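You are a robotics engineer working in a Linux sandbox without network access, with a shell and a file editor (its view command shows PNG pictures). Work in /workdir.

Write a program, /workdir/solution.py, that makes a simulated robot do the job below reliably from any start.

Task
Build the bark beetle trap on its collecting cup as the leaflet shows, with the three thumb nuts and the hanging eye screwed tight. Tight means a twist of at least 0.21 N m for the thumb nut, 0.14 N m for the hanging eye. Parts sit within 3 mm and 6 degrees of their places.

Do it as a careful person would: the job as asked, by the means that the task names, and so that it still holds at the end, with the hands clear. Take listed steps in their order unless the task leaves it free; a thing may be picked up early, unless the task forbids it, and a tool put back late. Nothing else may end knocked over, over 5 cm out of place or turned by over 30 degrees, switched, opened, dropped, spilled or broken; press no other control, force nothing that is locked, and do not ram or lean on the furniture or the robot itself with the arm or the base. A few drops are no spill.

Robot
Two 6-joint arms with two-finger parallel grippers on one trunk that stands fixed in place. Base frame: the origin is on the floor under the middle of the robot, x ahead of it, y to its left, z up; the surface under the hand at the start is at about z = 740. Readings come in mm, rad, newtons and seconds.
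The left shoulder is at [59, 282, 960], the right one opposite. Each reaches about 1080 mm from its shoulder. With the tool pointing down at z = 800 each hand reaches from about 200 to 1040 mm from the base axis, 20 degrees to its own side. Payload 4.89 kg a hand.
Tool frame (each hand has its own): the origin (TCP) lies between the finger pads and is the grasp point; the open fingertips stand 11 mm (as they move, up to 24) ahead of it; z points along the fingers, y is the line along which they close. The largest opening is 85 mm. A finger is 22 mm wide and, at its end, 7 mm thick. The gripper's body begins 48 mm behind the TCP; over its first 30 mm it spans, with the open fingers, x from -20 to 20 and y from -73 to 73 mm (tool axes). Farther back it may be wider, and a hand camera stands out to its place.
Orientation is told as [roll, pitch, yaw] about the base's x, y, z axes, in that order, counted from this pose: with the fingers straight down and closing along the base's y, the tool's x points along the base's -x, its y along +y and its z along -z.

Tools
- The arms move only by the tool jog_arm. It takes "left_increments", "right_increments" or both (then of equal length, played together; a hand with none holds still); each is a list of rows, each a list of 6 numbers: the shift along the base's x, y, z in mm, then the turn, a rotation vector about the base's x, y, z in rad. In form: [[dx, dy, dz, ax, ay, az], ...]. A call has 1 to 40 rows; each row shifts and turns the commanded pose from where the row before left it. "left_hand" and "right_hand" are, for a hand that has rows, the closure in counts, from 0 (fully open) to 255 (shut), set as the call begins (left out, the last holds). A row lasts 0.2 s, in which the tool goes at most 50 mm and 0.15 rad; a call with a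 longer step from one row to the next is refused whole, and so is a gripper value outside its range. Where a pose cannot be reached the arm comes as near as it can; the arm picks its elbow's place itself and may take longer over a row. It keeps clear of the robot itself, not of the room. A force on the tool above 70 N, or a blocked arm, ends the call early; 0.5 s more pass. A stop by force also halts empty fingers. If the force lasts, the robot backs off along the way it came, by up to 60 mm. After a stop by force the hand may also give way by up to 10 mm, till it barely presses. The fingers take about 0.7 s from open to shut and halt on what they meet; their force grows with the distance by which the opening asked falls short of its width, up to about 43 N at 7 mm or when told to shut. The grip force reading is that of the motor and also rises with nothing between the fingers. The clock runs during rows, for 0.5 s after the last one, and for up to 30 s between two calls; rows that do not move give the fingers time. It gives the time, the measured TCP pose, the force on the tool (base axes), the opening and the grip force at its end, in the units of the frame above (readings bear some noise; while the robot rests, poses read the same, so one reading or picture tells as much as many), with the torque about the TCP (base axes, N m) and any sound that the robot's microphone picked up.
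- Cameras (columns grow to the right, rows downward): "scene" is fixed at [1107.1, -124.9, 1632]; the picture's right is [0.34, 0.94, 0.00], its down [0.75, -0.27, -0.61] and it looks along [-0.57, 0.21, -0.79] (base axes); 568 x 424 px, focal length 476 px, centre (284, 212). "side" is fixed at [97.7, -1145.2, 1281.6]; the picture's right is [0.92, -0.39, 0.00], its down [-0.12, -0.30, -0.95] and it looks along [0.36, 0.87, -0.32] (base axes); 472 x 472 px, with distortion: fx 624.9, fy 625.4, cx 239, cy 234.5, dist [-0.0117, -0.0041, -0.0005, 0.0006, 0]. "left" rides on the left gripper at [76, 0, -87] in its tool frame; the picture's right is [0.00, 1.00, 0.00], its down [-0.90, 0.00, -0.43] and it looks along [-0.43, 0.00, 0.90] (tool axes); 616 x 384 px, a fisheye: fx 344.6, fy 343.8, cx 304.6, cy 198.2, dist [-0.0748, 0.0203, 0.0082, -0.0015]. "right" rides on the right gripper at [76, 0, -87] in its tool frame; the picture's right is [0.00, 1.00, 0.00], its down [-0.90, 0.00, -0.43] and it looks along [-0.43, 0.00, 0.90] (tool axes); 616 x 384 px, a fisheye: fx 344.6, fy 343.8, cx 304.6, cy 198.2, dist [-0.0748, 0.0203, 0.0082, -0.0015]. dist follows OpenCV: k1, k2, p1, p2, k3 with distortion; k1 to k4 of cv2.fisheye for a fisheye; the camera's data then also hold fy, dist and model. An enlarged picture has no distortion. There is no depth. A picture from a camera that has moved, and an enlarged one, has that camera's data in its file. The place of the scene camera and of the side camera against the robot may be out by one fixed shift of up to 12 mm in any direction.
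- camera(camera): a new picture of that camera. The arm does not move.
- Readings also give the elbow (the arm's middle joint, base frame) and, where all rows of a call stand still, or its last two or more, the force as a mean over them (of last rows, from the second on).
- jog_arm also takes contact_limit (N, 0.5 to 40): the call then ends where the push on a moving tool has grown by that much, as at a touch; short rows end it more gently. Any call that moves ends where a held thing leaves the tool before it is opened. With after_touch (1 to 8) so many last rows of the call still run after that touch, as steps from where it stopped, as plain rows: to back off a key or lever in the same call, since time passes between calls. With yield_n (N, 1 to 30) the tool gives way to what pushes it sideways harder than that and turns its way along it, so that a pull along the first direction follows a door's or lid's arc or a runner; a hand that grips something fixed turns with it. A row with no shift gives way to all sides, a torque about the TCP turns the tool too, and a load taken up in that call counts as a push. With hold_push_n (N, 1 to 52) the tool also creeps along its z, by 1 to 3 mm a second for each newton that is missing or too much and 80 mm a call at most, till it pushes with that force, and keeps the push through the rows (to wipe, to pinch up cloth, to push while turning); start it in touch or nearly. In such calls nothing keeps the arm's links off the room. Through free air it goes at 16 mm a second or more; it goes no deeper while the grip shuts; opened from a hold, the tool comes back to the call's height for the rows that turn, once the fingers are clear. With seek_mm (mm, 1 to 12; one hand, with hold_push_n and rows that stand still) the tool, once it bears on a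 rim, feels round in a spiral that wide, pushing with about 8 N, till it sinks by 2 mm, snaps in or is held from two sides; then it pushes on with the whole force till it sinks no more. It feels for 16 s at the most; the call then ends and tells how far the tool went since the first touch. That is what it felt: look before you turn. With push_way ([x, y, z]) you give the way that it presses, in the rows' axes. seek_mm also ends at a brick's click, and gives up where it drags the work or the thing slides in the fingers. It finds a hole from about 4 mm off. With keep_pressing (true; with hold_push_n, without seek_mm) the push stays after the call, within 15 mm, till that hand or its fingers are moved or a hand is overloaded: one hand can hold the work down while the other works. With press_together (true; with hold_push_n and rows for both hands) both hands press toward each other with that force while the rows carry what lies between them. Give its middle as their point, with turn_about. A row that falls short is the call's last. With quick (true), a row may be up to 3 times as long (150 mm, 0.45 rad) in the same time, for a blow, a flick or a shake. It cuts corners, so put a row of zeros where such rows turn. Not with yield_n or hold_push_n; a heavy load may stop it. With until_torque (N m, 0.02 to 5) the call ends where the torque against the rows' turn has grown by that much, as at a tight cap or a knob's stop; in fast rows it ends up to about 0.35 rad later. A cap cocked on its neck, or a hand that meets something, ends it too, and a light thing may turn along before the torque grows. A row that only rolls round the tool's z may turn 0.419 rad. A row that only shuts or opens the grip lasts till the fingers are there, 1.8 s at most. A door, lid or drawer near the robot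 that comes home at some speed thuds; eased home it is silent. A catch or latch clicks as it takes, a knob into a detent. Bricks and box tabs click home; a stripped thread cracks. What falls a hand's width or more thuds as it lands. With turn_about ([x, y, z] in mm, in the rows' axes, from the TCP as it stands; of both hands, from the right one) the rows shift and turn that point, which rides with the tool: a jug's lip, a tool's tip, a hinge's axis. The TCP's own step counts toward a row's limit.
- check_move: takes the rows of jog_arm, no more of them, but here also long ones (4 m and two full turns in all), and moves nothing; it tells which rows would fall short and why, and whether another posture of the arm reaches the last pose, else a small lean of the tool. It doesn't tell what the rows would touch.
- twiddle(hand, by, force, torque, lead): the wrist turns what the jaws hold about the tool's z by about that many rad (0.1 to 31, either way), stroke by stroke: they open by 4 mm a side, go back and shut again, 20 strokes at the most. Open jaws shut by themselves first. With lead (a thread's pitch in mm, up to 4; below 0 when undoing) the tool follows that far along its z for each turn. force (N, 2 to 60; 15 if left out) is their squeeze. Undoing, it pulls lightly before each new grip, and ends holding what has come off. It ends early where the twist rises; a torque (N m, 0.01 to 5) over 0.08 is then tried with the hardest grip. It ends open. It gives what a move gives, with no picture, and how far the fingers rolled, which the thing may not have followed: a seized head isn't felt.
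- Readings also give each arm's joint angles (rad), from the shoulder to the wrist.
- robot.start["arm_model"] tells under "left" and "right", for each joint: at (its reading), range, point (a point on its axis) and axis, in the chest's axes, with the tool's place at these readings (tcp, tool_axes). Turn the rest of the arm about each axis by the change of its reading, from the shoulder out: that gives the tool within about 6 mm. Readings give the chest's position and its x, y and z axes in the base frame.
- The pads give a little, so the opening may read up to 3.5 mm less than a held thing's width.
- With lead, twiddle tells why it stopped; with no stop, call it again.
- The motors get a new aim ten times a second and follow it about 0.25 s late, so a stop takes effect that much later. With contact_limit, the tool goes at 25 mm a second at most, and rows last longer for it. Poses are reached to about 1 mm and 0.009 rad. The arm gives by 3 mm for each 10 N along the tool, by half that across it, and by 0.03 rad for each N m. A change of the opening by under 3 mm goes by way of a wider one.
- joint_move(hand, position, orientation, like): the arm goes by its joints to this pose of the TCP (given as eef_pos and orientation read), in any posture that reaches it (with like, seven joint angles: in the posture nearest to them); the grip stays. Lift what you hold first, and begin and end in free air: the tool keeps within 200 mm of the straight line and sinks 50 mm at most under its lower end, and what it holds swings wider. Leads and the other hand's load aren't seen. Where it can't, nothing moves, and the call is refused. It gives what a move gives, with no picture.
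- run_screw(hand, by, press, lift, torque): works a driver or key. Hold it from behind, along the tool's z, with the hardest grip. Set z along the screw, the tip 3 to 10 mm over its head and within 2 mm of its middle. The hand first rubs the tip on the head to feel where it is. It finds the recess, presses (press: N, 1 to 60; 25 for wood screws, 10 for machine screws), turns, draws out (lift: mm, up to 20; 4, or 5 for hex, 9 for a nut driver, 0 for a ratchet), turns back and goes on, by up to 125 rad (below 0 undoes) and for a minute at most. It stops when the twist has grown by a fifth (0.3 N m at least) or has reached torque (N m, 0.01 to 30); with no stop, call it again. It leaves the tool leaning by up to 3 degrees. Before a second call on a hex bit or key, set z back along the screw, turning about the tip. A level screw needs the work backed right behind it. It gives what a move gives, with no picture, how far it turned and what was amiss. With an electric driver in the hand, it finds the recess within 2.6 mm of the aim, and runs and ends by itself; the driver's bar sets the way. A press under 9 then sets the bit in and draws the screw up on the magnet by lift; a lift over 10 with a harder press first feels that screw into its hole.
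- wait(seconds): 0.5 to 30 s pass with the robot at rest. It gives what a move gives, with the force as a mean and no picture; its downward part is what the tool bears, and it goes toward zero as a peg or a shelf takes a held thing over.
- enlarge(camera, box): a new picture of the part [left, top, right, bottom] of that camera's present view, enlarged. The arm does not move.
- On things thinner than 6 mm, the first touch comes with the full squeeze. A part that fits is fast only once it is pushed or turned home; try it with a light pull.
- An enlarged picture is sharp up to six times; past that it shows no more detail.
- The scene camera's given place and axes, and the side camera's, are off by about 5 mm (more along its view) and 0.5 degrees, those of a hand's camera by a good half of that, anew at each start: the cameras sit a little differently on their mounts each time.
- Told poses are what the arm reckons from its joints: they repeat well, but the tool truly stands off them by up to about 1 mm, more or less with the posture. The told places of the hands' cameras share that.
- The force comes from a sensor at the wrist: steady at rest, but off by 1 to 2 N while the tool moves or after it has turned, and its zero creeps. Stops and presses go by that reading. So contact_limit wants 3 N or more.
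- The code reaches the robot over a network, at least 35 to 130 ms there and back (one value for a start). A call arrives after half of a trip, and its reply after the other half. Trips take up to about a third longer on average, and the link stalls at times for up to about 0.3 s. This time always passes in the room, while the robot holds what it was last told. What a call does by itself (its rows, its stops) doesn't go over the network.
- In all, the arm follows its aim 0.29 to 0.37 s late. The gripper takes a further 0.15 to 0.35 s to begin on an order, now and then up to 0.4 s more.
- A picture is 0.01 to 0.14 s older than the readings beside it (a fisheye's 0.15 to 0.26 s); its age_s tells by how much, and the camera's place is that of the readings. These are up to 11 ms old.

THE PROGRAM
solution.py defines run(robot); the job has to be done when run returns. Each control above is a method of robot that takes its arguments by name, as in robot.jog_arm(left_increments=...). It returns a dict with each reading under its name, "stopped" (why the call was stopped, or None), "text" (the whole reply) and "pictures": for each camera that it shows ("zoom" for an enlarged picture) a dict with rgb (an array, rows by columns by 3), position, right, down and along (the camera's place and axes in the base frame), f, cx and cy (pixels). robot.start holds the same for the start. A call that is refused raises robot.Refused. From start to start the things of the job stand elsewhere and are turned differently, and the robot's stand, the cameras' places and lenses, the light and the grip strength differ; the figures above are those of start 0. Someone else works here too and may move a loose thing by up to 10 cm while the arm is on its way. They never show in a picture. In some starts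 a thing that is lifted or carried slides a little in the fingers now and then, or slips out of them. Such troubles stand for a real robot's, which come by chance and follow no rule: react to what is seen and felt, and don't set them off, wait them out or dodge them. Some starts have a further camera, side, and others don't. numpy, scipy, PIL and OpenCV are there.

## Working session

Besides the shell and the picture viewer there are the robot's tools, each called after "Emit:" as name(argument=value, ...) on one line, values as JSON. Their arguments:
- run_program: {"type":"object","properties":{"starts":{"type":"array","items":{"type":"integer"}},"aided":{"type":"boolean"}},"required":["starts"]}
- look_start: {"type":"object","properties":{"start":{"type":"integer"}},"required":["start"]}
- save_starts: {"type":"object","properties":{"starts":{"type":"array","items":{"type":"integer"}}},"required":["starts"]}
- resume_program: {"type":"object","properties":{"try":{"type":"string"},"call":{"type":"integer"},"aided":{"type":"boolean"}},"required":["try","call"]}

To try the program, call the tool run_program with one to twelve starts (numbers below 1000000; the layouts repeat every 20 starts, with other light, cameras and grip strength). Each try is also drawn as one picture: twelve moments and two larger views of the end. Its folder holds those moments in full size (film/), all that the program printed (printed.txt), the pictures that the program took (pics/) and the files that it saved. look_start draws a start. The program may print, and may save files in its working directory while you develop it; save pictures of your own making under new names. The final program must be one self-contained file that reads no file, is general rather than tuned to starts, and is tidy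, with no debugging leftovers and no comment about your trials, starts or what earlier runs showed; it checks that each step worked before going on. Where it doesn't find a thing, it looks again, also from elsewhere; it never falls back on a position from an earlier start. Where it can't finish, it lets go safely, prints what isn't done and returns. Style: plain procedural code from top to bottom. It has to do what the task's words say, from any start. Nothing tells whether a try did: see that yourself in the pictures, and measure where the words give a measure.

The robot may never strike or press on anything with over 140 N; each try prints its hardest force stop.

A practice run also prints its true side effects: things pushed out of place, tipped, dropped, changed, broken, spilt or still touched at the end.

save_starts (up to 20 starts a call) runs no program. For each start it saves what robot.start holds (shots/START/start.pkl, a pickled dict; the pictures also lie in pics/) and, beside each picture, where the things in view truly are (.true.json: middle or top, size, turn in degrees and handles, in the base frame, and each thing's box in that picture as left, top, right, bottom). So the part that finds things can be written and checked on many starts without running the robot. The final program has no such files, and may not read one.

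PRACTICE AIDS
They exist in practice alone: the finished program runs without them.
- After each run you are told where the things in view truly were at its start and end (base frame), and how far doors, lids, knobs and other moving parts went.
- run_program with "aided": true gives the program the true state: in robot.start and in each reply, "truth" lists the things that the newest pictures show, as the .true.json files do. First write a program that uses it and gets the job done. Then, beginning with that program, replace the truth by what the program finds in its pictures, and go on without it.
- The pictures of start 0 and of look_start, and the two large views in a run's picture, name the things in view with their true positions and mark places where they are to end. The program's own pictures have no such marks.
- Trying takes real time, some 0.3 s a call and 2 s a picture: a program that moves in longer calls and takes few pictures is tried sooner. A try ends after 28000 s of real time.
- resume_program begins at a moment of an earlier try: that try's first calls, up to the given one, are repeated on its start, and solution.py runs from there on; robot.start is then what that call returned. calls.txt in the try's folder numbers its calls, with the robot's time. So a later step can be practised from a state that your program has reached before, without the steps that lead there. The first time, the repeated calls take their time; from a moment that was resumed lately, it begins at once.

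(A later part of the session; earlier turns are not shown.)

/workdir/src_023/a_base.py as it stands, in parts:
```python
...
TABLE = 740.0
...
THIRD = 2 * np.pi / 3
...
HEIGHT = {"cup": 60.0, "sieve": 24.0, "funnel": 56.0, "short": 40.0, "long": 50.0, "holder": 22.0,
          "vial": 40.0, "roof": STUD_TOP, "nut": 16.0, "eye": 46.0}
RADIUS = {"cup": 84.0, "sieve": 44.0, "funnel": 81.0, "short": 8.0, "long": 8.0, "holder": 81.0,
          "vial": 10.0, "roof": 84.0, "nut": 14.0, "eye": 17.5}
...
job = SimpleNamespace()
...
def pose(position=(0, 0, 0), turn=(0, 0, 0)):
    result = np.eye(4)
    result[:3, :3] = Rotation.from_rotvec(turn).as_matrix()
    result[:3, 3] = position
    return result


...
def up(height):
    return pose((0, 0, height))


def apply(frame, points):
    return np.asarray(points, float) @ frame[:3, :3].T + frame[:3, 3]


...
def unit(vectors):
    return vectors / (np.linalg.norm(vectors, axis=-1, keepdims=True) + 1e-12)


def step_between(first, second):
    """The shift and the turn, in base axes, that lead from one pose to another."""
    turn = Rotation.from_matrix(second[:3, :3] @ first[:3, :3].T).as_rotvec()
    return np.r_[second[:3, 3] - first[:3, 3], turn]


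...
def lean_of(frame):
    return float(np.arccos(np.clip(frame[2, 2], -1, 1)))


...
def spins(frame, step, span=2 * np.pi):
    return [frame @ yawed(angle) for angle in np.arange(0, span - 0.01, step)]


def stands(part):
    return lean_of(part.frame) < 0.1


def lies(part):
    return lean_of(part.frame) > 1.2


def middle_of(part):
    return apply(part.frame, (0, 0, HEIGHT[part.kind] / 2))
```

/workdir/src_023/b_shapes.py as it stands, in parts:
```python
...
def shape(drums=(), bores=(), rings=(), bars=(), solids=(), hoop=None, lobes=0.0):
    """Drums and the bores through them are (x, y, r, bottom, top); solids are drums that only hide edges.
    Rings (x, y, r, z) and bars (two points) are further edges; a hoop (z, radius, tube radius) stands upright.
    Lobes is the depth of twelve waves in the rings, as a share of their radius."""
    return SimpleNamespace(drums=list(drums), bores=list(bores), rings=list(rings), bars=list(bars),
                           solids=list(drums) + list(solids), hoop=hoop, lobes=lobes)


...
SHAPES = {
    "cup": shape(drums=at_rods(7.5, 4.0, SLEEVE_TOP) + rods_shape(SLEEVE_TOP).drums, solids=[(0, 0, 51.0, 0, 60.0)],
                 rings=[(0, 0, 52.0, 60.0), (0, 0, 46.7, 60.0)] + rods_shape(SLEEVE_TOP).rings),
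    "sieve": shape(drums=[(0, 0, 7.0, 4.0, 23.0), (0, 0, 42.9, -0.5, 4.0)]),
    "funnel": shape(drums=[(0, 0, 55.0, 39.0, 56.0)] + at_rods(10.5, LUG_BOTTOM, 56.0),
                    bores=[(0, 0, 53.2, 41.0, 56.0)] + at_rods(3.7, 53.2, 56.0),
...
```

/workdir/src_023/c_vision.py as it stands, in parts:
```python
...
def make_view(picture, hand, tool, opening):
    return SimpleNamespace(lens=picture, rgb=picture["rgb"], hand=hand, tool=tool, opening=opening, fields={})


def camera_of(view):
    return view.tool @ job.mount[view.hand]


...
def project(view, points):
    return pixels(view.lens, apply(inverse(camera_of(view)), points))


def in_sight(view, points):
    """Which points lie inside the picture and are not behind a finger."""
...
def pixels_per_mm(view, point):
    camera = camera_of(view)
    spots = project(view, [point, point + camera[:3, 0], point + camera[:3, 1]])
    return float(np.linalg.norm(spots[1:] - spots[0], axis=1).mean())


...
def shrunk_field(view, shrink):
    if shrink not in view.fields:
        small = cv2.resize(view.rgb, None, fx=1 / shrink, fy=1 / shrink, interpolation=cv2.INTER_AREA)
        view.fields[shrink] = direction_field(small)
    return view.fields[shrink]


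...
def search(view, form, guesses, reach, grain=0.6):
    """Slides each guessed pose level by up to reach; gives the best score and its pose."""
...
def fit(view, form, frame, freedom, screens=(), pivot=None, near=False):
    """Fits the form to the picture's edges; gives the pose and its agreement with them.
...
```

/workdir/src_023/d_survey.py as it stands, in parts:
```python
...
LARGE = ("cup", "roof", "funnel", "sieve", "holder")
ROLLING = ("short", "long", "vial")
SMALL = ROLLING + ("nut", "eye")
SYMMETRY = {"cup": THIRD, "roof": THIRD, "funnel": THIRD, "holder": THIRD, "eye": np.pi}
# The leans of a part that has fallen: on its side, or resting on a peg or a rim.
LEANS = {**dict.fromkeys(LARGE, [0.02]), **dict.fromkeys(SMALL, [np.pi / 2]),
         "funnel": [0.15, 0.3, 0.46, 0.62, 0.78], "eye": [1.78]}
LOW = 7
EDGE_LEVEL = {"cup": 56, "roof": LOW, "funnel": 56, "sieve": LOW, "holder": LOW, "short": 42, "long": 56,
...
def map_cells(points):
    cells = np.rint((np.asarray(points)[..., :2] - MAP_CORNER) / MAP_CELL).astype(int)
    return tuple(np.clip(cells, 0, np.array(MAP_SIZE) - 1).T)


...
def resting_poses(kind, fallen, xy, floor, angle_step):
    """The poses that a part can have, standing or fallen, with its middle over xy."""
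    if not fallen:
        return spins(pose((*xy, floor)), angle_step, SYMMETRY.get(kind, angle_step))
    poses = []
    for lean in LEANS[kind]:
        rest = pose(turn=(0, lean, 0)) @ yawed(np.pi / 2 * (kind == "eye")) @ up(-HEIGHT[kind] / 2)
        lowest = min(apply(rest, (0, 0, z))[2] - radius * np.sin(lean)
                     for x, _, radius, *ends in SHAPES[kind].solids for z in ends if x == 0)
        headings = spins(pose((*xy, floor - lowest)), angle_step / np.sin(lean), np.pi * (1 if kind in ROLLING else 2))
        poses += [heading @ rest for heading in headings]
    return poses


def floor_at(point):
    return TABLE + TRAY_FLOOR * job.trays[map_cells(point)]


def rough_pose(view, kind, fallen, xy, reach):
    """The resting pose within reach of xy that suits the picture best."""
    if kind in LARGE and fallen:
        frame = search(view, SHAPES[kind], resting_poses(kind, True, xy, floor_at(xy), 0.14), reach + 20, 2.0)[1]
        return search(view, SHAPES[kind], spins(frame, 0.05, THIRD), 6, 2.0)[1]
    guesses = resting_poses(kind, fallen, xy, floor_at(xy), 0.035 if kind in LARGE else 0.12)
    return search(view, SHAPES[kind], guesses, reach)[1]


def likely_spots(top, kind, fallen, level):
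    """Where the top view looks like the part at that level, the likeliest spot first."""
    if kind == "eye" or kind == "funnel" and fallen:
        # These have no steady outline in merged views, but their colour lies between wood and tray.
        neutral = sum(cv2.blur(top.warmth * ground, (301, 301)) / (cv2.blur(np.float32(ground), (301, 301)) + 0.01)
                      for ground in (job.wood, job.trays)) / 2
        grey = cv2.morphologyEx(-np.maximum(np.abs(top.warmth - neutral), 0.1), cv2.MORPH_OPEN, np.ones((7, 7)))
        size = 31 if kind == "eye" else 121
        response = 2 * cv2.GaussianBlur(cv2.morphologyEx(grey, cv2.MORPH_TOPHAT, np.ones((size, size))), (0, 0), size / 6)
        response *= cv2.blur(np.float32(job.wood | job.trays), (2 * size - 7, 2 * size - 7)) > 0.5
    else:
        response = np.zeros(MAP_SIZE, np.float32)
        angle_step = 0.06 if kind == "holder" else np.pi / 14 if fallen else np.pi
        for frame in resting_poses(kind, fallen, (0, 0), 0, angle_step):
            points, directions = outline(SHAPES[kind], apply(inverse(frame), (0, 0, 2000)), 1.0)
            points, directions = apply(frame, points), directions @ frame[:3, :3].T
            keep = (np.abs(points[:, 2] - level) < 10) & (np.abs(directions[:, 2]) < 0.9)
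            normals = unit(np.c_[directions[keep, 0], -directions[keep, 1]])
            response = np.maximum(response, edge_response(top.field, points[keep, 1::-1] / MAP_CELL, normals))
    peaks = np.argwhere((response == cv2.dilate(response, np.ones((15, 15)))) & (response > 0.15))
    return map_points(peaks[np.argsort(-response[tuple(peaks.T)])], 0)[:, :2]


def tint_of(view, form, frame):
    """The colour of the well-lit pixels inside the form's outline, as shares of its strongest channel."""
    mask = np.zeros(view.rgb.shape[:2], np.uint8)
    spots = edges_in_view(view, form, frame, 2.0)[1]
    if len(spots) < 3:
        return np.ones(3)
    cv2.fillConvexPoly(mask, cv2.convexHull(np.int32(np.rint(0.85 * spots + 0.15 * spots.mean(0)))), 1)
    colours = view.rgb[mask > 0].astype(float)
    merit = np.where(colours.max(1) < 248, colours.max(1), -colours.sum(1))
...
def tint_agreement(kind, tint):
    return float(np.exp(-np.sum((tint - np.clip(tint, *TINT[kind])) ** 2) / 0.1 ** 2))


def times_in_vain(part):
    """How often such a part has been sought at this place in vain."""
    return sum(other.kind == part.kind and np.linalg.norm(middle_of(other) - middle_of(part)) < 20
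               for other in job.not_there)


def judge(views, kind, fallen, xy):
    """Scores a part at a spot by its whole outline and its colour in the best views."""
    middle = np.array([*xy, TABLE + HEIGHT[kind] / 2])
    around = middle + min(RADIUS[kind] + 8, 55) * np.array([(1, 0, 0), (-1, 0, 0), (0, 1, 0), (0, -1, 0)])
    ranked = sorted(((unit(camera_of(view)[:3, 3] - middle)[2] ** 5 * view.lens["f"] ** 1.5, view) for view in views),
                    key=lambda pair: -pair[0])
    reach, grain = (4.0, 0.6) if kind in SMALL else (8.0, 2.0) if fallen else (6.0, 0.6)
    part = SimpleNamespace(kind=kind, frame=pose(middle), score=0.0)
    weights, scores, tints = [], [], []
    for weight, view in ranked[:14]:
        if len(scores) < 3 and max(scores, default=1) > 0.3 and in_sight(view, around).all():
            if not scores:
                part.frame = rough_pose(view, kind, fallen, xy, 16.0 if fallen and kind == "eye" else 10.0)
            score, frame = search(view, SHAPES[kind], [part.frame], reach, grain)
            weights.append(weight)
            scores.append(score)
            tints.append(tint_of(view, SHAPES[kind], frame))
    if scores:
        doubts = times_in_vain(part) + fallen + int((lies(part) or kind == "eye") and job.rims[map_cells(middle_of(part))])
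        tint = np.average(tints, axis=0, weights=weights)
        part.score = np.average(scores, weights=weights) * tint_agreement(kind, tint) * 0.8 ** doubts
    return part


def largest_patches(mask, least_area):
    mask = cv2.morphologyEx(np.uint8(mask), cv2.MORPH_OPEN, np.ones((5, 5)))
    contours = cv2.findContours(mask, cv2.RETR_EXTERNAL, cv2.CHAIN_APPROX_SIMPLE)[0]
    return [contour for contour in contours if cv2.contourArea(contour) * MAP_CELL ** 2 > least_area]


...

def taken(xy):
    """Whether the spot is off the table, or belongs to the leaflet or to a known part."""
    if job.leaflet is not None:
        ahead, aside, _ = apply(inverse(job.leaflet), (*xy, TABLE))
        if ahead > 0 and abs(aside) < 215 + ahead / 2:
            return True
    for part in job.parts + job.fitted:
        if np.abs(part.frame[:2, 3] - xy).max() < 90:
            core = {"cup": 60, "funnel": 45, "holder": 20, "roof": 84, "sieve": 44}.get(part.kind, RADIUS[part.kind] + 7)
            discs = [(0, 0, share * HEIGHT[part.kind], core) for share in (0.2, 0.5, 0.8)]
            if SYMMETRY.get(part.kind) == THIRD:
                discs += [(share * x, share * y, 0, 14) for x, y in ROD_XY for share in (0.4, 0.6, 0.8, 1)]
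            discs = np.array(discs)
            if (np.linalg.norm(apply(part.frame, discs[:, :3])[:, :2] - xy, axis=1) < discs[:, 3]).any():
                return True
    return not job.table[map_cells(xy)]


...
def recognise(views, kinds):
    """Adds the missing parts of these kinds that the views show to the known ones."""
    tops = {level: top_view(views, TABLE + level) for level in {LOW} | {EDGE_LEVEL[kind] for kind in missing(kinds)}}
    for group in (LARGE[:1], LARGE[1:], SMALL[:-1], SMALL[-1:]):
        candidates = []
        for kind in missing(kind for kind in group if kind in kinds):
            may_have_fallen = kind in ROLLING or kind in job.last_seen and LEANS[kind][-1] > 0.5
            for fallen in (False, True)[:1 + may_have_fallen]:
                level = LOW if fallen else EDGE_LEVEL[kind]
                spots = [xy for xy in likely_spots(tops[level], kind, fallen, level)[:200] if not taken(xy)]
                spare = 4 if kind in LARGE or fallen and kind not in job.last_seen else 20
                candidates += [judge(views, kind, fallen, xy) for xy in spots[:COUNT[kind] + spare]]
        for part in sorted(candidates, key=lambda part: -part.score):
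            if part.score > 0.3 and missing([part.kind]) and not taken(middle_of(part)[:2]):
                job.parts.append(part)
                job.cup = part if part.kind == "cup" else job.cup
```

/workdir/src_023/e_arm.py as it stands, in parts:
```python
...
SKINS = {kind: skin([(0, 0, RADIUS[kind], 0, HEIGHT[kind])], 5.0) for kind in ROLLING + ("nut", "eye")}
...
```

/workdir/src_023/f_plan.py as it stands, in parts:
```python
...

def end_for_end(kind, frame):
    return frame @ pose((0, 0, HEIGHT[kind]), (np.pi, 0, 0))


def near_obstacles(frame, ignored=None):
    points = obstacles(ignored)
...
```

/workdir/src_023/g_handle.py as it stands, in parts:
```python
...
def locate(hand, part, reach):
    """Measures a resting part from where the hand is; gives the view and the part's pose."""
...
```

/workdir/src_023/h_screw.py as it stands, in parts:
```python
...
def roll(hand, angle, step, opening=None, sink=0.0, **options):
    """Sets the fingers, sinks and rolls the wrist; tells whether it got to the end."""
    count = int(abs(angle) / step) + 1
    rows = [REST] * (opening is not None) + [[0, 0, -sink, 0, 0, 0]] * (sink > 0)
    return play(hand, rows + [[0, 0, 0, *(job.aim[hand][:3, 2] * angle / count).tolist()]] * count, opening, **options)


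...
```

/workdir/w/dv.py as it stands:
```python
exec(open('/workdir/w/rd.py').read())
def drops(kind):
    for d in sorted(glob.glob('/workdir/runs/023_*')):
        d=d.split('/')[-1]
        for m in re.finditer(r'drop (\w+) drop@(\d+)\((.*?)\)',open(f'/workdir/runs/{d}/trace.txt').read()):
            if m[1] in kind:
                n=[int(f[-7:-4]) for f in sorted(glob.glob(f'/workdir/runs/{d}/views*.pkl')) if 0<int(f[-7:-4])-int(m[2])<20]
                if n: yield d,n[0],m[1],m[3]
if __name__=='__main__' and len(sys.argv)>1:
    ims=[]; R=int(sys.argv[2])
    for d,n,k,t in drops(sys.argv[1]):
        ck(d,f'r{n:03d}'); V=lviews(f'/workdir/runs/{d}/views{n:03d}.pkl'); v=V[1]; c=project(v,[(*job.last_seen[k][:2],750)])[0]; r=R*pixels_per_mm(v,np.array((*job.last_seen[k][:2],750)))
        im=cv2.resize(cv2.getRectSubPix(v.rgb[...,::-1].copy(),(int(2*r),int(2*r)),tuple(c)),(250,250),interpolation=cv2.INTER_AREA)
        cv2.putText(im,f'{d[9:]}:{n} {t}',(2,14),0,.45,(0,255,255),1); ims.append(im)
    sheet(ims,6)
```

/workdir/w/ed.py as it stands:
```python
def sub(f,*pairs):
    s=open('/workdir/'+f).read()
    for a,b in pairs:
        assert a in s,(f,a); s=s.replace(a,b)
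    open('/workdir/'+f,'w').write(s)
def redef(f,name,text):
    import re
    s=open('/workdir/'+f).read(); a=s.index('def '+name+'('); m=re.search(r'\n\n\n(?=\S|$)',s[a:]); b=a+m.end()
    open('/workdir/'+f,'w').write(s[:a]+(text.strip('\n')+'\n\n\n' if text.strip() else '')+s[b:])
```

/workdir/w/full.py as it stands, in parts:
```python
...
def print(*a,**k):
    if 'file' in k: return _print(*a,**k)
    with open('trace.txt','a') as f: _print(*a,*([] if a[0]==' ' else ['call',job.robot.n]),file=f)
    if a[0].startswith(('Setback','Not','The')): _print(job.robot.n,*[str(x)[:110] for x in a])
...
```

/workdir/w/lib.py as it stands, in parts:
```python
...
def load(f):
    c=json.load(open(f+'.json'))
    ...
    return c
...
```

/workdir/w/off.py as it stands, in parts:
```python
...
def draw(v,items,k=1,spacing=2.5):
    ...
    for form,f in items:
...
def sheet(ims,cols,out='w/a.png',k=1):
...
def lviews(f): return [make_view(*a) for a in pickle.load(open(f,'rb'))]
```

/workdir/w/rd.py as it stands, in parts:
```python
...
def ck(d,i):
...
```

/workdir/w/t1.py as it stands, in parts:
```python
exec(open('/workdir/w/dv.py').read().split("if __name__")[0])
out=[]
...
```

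View /workdir/w/a.png

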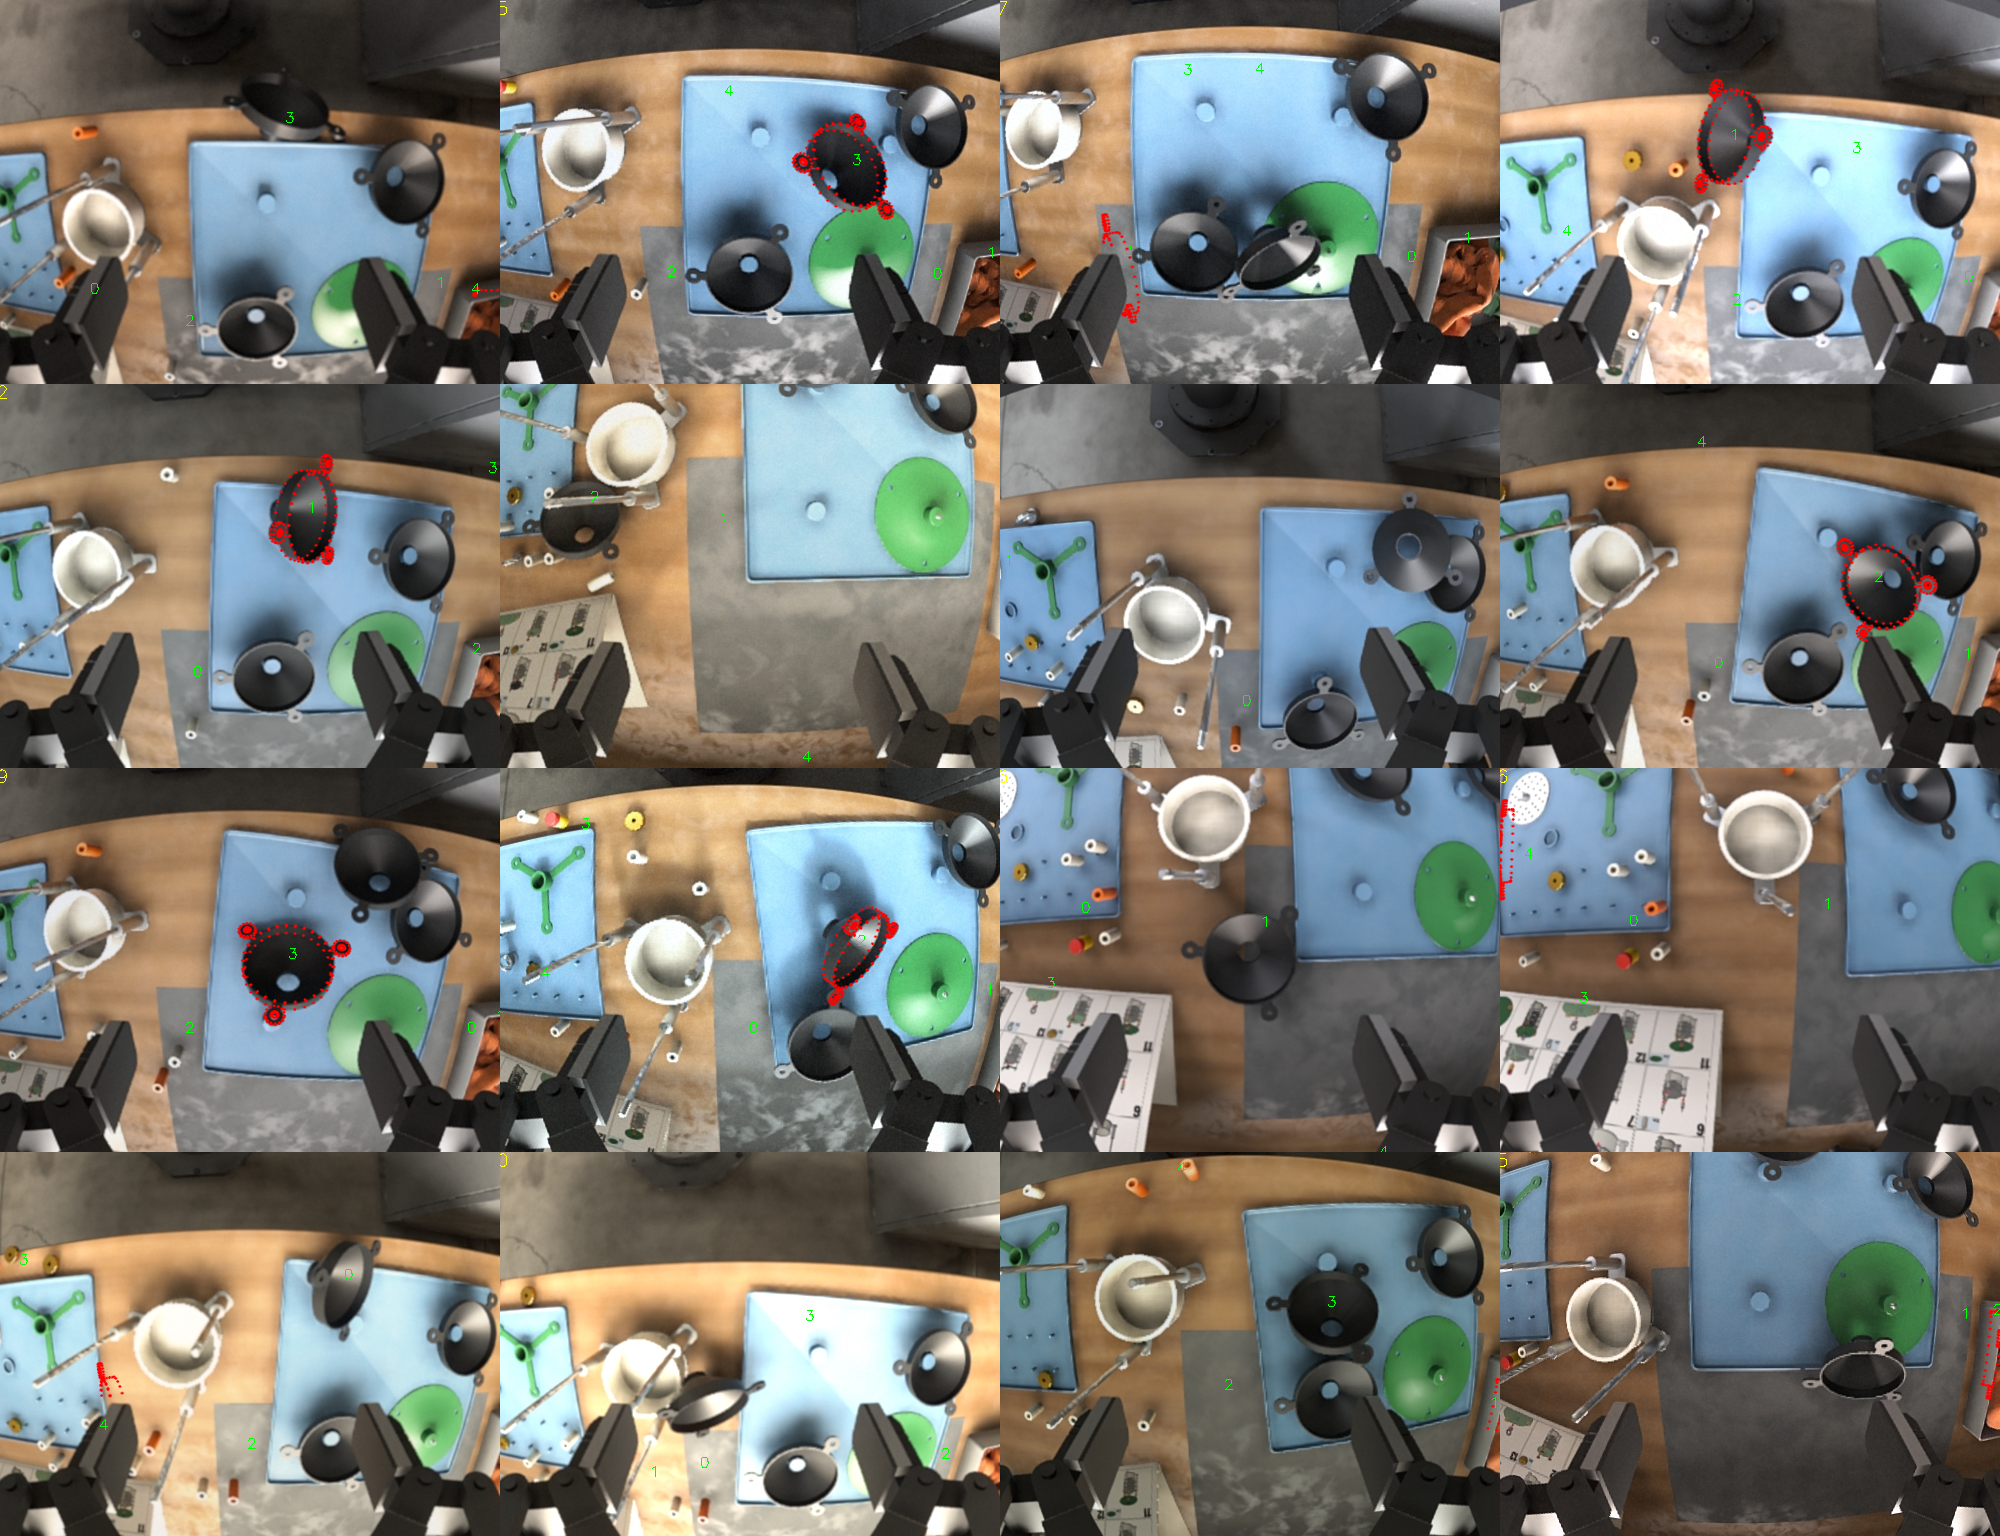

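```bash
cd /workdir; cat > /tmp/e.py <<'E'
exec(open('/workdir/w/ed.py').read())
sub('src/d_survey.py',
('''# The leans of a part that has fallen: on its side, or resting on a peg or a rim.
LEANS = {**dict.fromkeys(LARGE, [0.02]), **dict.fromkeys(SMALL, [np.pi / 2]),
         "funnel": [0.15, 0.3, 0.46, 0.62, 0.78], "eye": [1.78]}
''',''),
('''    if not fallen:
        return spins(pose((*xy, floor)), angle_step, SYMMETRY.get(kind, angle_step))
    poses = []
    for lean in LEANS[kind]:
''','''    if kind in LARGE or not fallen:
        return spins(pose((*xy, floor)), angle_step, SYMMETRY.get(kind, angle_step))
    poses = []
    for lean in (np.pi / 2, 1.78)[:1 + (kind == "eye")]:
'''),
('''                     for x, _, radius, *ends in SHAPES[kind].solids for z in ends if x == 0)
        headings = spins(pose((*xy, floor - lowest)), angle_step / np.sin(lean), np.pi * (1 if kind in ROLLING else 2))
''','''                     for _, _, radius, *ends in SHAPES[kind].drums for z in ends)
        headings = spins(pose((*xy, floor - lowest)), angle_step, np.pi * (1 if kind in ROLLING else 2))
'''),
('''    if kind == "eye" or kind == "funnel" and fallen:
        # These have no steady outline in merged views, but their colour lies between wood and tray.
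''','''    if kind == "funnel" and fallen:
        brightness = cv2.blur(np.log(np.float32(top.colour.max(2)) + 20), (9, 9))
        response = cv2.GaussianBlur(cv2.morphologyEx(brightness, cv2.MORPH_BLACKHAT, np.ones((101, 101))), (0, 0), 16)
    elif kind == "eye":
        # It has no steady outline in merged views, but its colour lies between wood and tray.
'''),
('''        size = 31 if kind == "eye" else 121
        response = 2 * cv2.GaussianBlur(cv2.morphologyEx(grey, cv2.MORPH_TOPHAT, np.ones((size, size))), (0, 0), size / 6)
        response *= cv2.blur(np.float32(job.wood | job.trays), (2 * size - 7, 2 * size - 7)) > 0.5
''','''        response = 2 * cv2.GaussianBlur(cv2.morphologyEx(grey, cv2.MORPH_TOPHAT, np.ones((31, 31))), (0, 0), 5.2)
        response *= cv2.blur(np.float32(job.wood | job.trays), (55, 55)) > 0.5
'''),
('''            if not scores:
                part.frame = rough_pose(view, kind, fallen, xy, 16.0 if fallen and kind == "eye" else 10.0)
''','''            if not scores and kind == "funnel" and fallen:
                part.frame = tumbled_funnel([other for _, other in showing[:4]], xy)
            elif not scores:
                part.frame = rough_pose(view, kind, fallen, xy, 16.0 if fallen and kind == "eye" else 10.0)
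'''),
('''kind in job.last_seen and LEANS[kind][-1] > 0.5''','''kind in job.last_seen and kind in ("funnel", "nut", "eye")'''),
('''[:200] if not taken(xy)]''','''[:200] if not taken(xy, kind)]'''),
('''not taken(middle_of(part)[:2]):''','''not taken(middle_of(part)[:2], part.kind):'''),
('''def taken(xy):
    """Whether the spot is off the table, or belongs to the leaflet or to a known part."""''','''def taken(xy, kind=None):
    """Whether the spot is off the table, or belongs to the leaflet or to a known part. A funnel may lie on low parts."""'''),
('''        if np.abs(part.frame[:2, 3] - xy).max() < 90:''','''        if np.abs(part.frame[:2, 3] - xy).max() < 90 and (kind != "funnel" or part.kind in ("cup", "funnel")):'''),
)
redef('src/d_survey.py','rough_pose','''
def rough_pose(view, kind, fallen, xy, reach):
    """The resting pose within reach of xy that suits the picture best."""
    guesses = resting_poses(kind, fallen, xy, floor_at(xy), 0.035 if kind in LARGE else 0.12)
    frame = search(view, SHAPES[kind], guesses, reach)[1]
    if fallen and kind == "vial":
        cap = shape(drums=[(0, 0, 10.0, 29.0, 39.0)])
        return min(frame, end_for_end(kind, frame), key=lambda option: tint_of(view, cap, option)[1])
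    return frame


def collar_scores(view, trials, grain):
    """How well the picture shows a funnel's collar, for each trial shift and turn of its mouth."""
    angles = np.linspace(0, 2 * np.pi, 36, endpoint=False)
    turns = Rotation.from_rotvec(-trials[:, 3:]).as_matrix()
    outward = np.c_[np.cos(angles), np.sin(angles), 0 * angles] @ turns
    shrink = max(1, int(round(grain * pixels_per_mm(view, trials[0, :3]))))
    scores = np.zeros(len(trials))
    for depth in (0.0, 17.0):
        points = trials[:, None, :3] + 55.0 * outward - depth * turns[:, None, 2]
        seen = (depth == 0) | (((camera_of(view)[:3, 3] - points) * outward).sum(2) > 0)
        spots = project(view, points.reshape(-1, 3)).reshape(len(trials), -1, 2)
        x, y = unit(np.roll(spots, 1, 1) - np.roll(spots, -1, 1)).transpose(2, 0, 1)
        expected = np.dstack([y * y - x * x, -2 * x * y])
        expected -= expected.mean(1, keepdims=True)  # So that straight edges count for nothing.
        field = cv2.remap(shrunk_field(view, shrink), np.float32((spots + 0.5) / shrink - 0.5), None, cv2.INTER_LINEAR)
        scores += (seen * ((field * expected).sum(2) - 0.2)).mean(1)
    return scores


def tumbled_funnel(views, xy):
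    """The pose of a funnel that leans any way near xy: many trial poses are narrowed down on ever finer pictures."""
    random = np.random.default_rng(0)
    trials = (*xy, TABLE + 65, 0, 0, 0) + random.uniform(-1, 1, (12000, 6)) * (35, 35, 25, 1.0, 1.0, 0)
    for grain in (6.0, 5.0, 4.0, 3.0, 2.4, 1.8, 1.4, 1.0):
        best = trials[np.argsort(-sum(collar_scores(view, trials, grain) for view in views))[:100]]
        scatter = grain * random.normal(size=(2000, 6)) * (0.5, 0.5, 1.2, 0.02, 0.02, 0)
        trials = np.vstack([best, np.repeat(best, 20, axis=0) + scatter])
    guesses = spins(pose(best[0, :3], best[0, 3:]) @ up(-HEIGHT["funnel"]), 0.04, THIRD)
    return max(guesses, key=lambda guess: sum(search(view, SHAPES["funnel"], [guess], 2.0, 1.0)[0] for view in views))
''')
redef('src/d_survey.py','judge','''
def judge(views, kind, fallen, xy):
    """Scores a part at a spot by its whole outline and its colour in the best views."""
    middle = np.array([*xy, TABLE + HEIGHT[kind] / 2])
    around = middle + min(RADIUS[kind] + 8, 55) * np.array([(1, 0, 0), (-1, 0, 0), (0, 1, 0), (0, -1, 0)])

    def weight(view):
        return unit(camera_of(view)[:3, 3] - middle)[2] ** 5 * view.lens["f"] ** 1.5

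    views = [view for view in sorted(views, key=weight, reverse=True)[:14] if in_sight(view, around).all()]
    part = SimpleNamespace(kind=kind, frame=pose(middle), score=0.0)
    if not views:
        return part
    if kind == "funnel" and fallen:
        part.frame = tumbled_funnel(views[:4], xy)
    else:
        part.frame = rough_pose(views[0], kind, fallen, xy, 16.0 if fallen and kind == "eye" else 10.0)
    weights, scores, tints = [], [], []
    for view in views[:3]:
        if max(scores, default=1) > 0.3:
            score, frame = search(view, SHAPES[kind], [part.frame], 4.0 if kind in SMALL else 6.0)
            weights.append(weight(view))
            scores.append(score)
            tints.append(tint_of(view, SHAPES[kind], frame))
    doubts = times_in_vain(part) + fallen + int((lies(part) or kind == "eye") and job.rims[map_cells(middle_of(part))])
    tint = np.average(tints, axis=0, weights=weights)
    part.score = np.average(scores, weights=weights) * tint_agreement(kind, tint) * 0.8 ** doubts
    return part
''')
redef('src/f_plan.py','end_for_end','')
sub('src/a_base.py',('''def stands(part):''','''def end_for_end(kind, frame):
    return frame @ pose((0, 0, HEIGHT[kind]), (np.pi, 0, 0))


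def stands(part):'''))
E
python3 /tmp/e.py; cat > w/t2.py <<'E'
exec(open('/workdir/w/dv.py').read().split("if __name__")[0])
ims=[]; _j=judge; K=sys.argv[1]
def judge(v,k,f,xy):
    p=_j(v,k,f,xy); C.append((p,f,xy)); return p
for d,n,k,t in drops(K):
    ck(d,f'r{n:03d}'); V=lviews(f'/workdir/runs/{d}/views{n:03d}.pkl'); t0=time.time(); old=list(job.parts); C=[]
    recognise(V,[k]); new=[p for p in job.parts if not any(p is o for o in old)]
    print(d[9:],n,[f'{"F"*f}{p.score:.2f}' for p,f,_ in sorted(C,key=lambda c:-c[0].score)[:5]],[(round(lean_of(p.frame),2),middle_of(p),tint_of(V[0],SHAPES[k],p.frame)) for p in new],round(time.time()-t0))
    v=V[k!='funnel']; im=draw(v,[(SHAPES[k],p.frame) for p in new],spacing=5)
    for i,xy in enumerate([c[2] for c in C if c[1]]): cv2.putText(im,str(i),tuple(project(v,[(*xy,TABLE+10)])[0].astype(int).tolist()),0,.5,(0,255,0),1)
    cv2.putText(im,f'{d[9:]}:{n}',(62,14),0,.6,(0,255,255),1); ims.append(im[:,60:560])
sheet(ims,4,k=.8)
E
python3 w/t2.py funnel
```

```text
61 86 ['F0.41', 'F0.28', 'F0.26', '0.24', 'F0.23'] [] 9
62 115 ['F0.45', 'F0.38', 'F0.29', '0.27', '0.21'] [(0.71, array([701.6 , 374.74, 769.6 ]), array([0.89, 0.92, 1.  ]))] 9
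62 187 ['F0.46', 'F0.44', '0.26', '0.23', '0.21'] [(0.68, array([833.28, 361.04, 774.27]), array([0.97, 0.99, 1.  ]))] 8
63 95 ['F0.37', '0.24', '0.23', '0.20', '0.20'] [(0.95, array([402.95, 113.77, 771.02]), array([0.97, 0.96, 1.  ]))] 7
64 132 ['F0.36', 'F0.26', '0.24', '0.21', '0.20'] [(0.85, array([622.55, 292.73, 774.09]), array([0.99, 1.  , 1.  ]))] 9
66 85 ['F0.36', 'F0.35', '0.18', '0.17', '0.17'] [(0.66, array([664.93, -32.46, 762.68]), array([1.  , 0.92, 0.78]))] 8
67 85 ['F0.45', 'F0.40', '0.33', 'F0.26', 'F0.24'] [(0.41, array([437.31, 327.35, 762.61]), array([0.85, 0.9 , 1.  ]))] 10
69 99 ['F0.43', '0.28', 'F0.28', '0.25', '0.22'] [(0.78, array([721.19, 382.12, 761.4 ]), array([0.95, 1.  , 1.  ]))] 9
69 119 ['F0.46', 'F0.42', 'F0.42', '0.37', '0.27'] [(0.65, array([625.34, 406.71, 764.75]), array([0.98, 1.  , 1.  ]))] 8
70 85 ['F0.33', '0.27', '0.24', '0.20', '0.19'] [(0.82, array([601.76, 231.78, 767.7 ]), array([0.92, 1.  , 1.  ]))] 8
72 106 ['0.58', 'F0.29', 'F0.26', '0.23', 'F0.23'] [(0.0, array([723.28,  65.99, 768.  ]), array([1.  , 0.98, 0.98]))] 13
72 126 ['0.26', '0.26', '0.24', '0.24', '0.18'] [] 11
74 98 ['F0.39', 'F0.39', '0.22', '0.22', '0.19'] [(0.82, array([558.11, 261.22, 770.68]), array([1.  , 0.96, 0.9 ]))] 11
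74 170 ['F0.44', 'F0.38', '0.23', 'F0.23', '0.22'] [(0.82, array([677.24, 145.32, 750.17]), array([1.  , 0.97, 0.89]))] 9
75 85 ['F0.33', 'F0.25', '0.20', 'F0.20', '0.19'] [(0.76, array([563.49, 254.1 , 770.16]), array([0.97, 1.  , 0.93]))] 8
78 105 ['F0.45', 'F0.40', '0.25', '0.24', '0.22'] [(0.74, array([703.42, 386.44, 767.52]), array([1.  , 0.93, 0.89]))] 6
```

View /workdir/w/a.png

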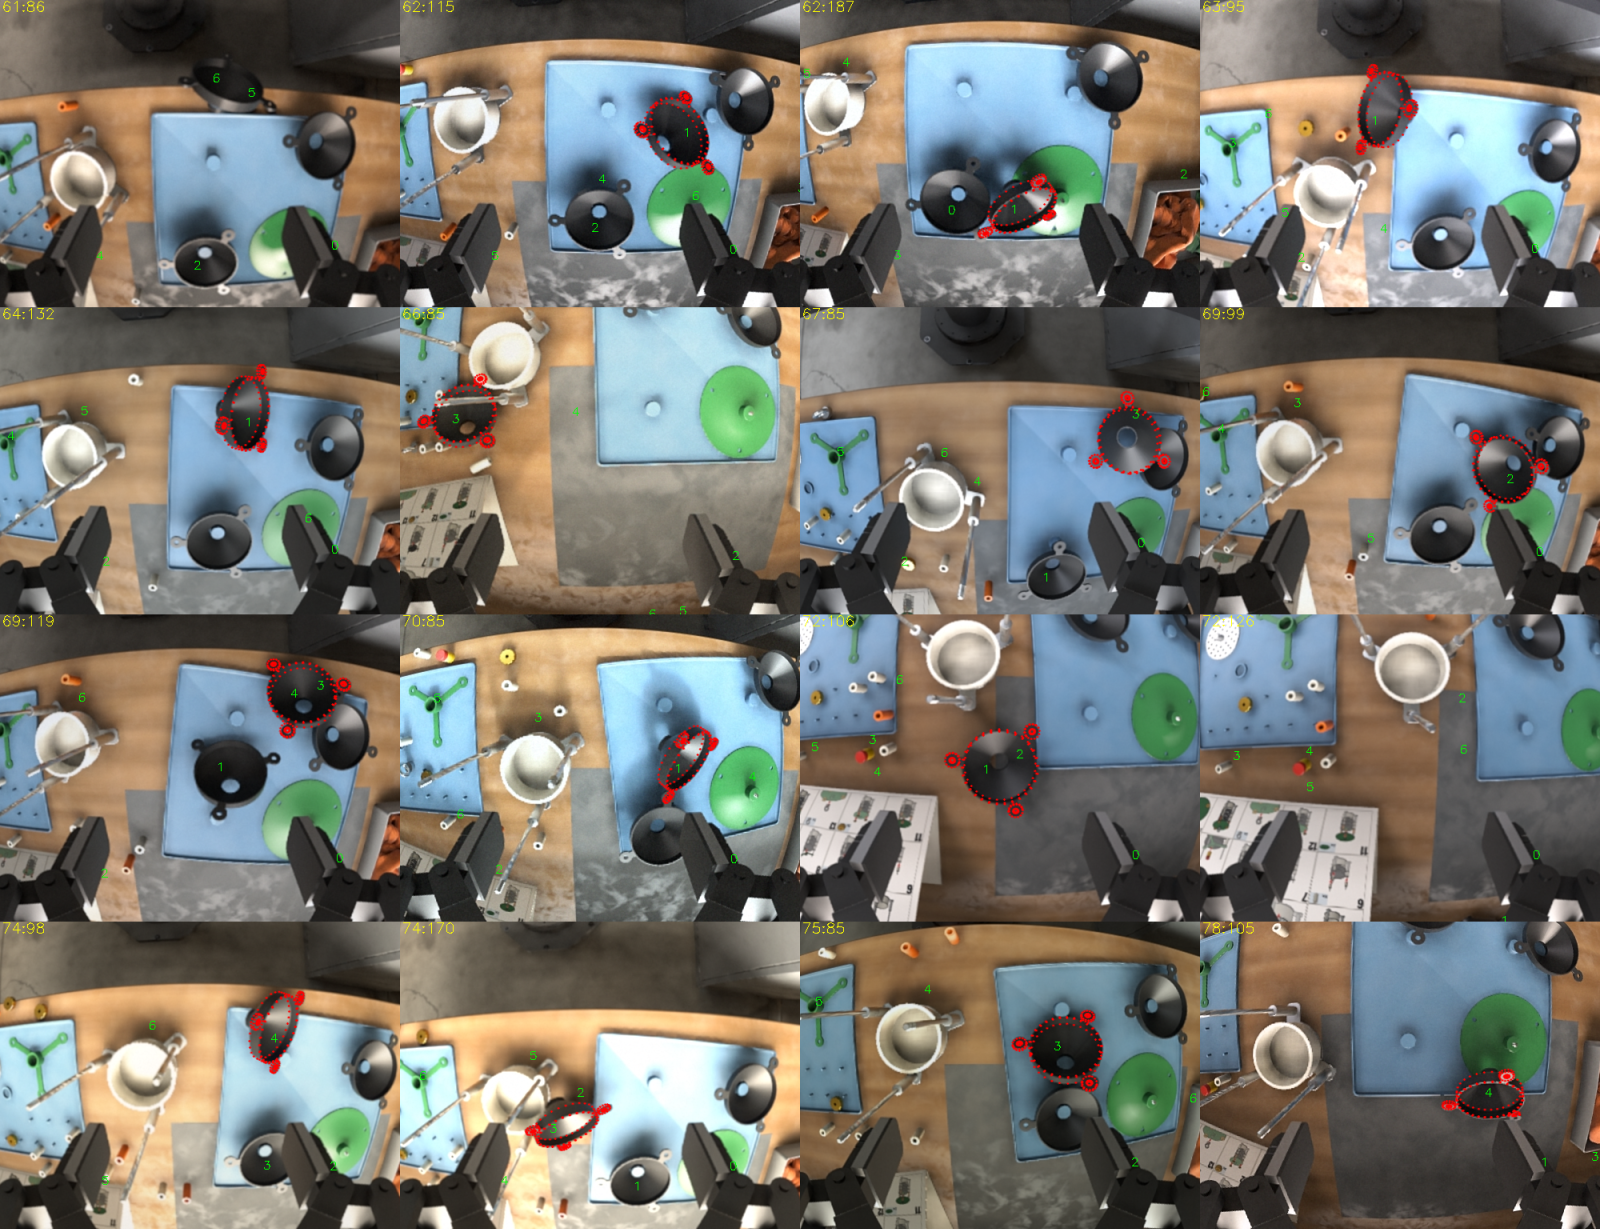

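```bash
cd /workdir; cat > /tmp/e.py <<'E'
exec(open('/workdir/w/ed.py').read())
sub('src/d_survey.py',
('''    for grain in (6.0, 5.0, 4.0, 3.0, 2.4, 1.8, 1.4, 1.0):
''','''    for grain in (6.0, 5.0, 4.0, 3.0, 2.4, 1.8, 1.4, 1.0, 0.7):
        trials[:, 2] = np.maximum(trials[:, 2], TABLE + 45)
'''),('random.uniform(-1, 1, (12000, 6)) * (35, 35, 25, 1.0, 1.0, 0)','random.uniform(-1, 1, (12000, 6)) * (40, 40, 18, 1.0, 1.0, 0)'),('TABLE + 65, 0, 0, 0','TABLE + 60, 0, 0, 0'))
E
python3 /tmp/e.py; cat > w/t3.py <<'E'
exec(open('/workdir/w/dv.py').read().split("if __name__")[0])
ims=[]
for d,n,k,t in drops('funnel'):
    ck(d,f'r{n:03d}'); V=lviews(f'/workdir/runs/{d}/views{n:03d}.pkl'); old=list(job.parts)
    recognise(V,[k]); new=[p for p in job.parts if not any(p is o for o in old)]
    if not new or stands(new[0]): continue
    p=new[0]; pickle.dump(dict(vars(job)),open(f'/tmp/fu_{d[9:]}_{n}.pkl','wb'))
    print(d[9:],n,round(p.score,2),round(lean_of(p.frame),2),apply(p.frame,(0,0,56)))
    W=[V[1],V[3]]+[make_view(*pickle.load(open(f,'rb'))[0]) for f in sorted(glob.glob(f'/workdir/runs/{d}/fit*locate.pkl')) if 0<int(f.split('/')[-1][3:6])-n<6][:1]
    for i,v in enumerate(W):
        if in_sight(v,apply(p.frame,SKINS[k])).mean()>.5:
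            f0=search(v,SHAPES[k],[p.frame],14,2.0)[1]
            f,a=fit(v,SHAPES[k],f0,(4,4,5,.08,.08,.08),pivot=pose(apply(f0,(0,0,50))))
            print('    ',i,f'{a:.2f}',step_between(p.frame@up(50),f@up(50)))
            if i==2: im=draw(v,[(SHAPES[k],f)],spacing=3); cv2.putText(im,f'{d[9:]}:{n} {a:.2f}',(2,22),0,.8,(0,255,255),2); ims.append(im)
sheet(ims,4,k=.65)
E
python3 w/t3.py
```

```text
62 115 0.39 0.71 [686.66 384.81 791.74]
     0 0.66 [-0.02 -0.24  3.77  0.01  0.02  0.01]
     1 0.68 [ 0.5  -0.29  3.39  0.01  0.02  0.01]
62 187 0.44 0.7 [846.36 372.13 798.3 ]
     1 0.74 [-0.13 -0.16  2.34  0.06 -0.02 -0.  ]
63 95 0.39 0.95 [397.38  91.75 788.96]
     0 0.62 [ 0.16  0.6   2.97 -0.    0.02  0.01]
     1 0.64 [ 0.16  0.77  3.41 -0.01  0.02  0.01]
64 132 0.38 0.84 [624.58 313.72 792.04]
     0 0.64 [-0.18 -0.04  0.79  0.02 -0.    0.01]
     1 0.67 [-0.05 -0.83  0.65  0.02 -0.    0.01]
     2 0.61 [-6.91 10.74  0.26  0.12  0.17 -0.03]
66 85 0.33 0.67 [648.75 -25.59 785.54]
67 85 0.37 0.34 [430.78 319.17 789.94]
     1 0.24 [ 0.15  2.46 -4.46 -0.11 -0.    0.07]
69 99 0.44 0.79 [722.7  361.47 785.  ]
     1 0.73 [ 0.12 -1.29  7.7  -0.03  0.11  0.01]
     2 0.74 [-0.1  -0.16  8.57 -0.02  0.11  0.01]
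69 119 0.46 0.66 [613.26 394.47 786.88]
     1 0.69 [ 0.56 -2.89  9.86 -0.04 -0.    0.  ]
70 85 0.37 0.81 [612.54 248.59 787.54]
     0 0.61 [ 0.29 -1.26  5.71  0.02  0.   -0.01]
     1 0.62 [ 0.63 -0.62  4.86  0.02 -0.   -0.01]
74 98 0.41 0.81 [565.26 280.34 790.26]
     0 0.64 [ 0.88  0.28  2.3   0.03  0.   -0.  ]
     1 0.69 [ 1.14 -0.21  2.94  0.03  0.   -0.  ]
74 170 0.46 0.85 [686.65 159.42 785.24]
     1 0.69 [-0.62 -1.16  2.4  -0.03 -0.01 -0.  ]
75 85 0.34 0.77 [545.25 248.82 792.37]
     0 0.73 [-0.25 -0.37  1.68 -0.01  0.03 -0.01]
     1 0.69 [ 0.19 -0.68  1.51 -0.01  0.03 -0.02]
78 105 0.46 0.74 [721.71 380.99 789.97]
     0 0.80 [-1.09 -1.48  7.94  0.   -0.01 -0.  ]
     1 0.81 [-0.28 -1.9   8.29  0.01 -0.01 -0.  ]
```

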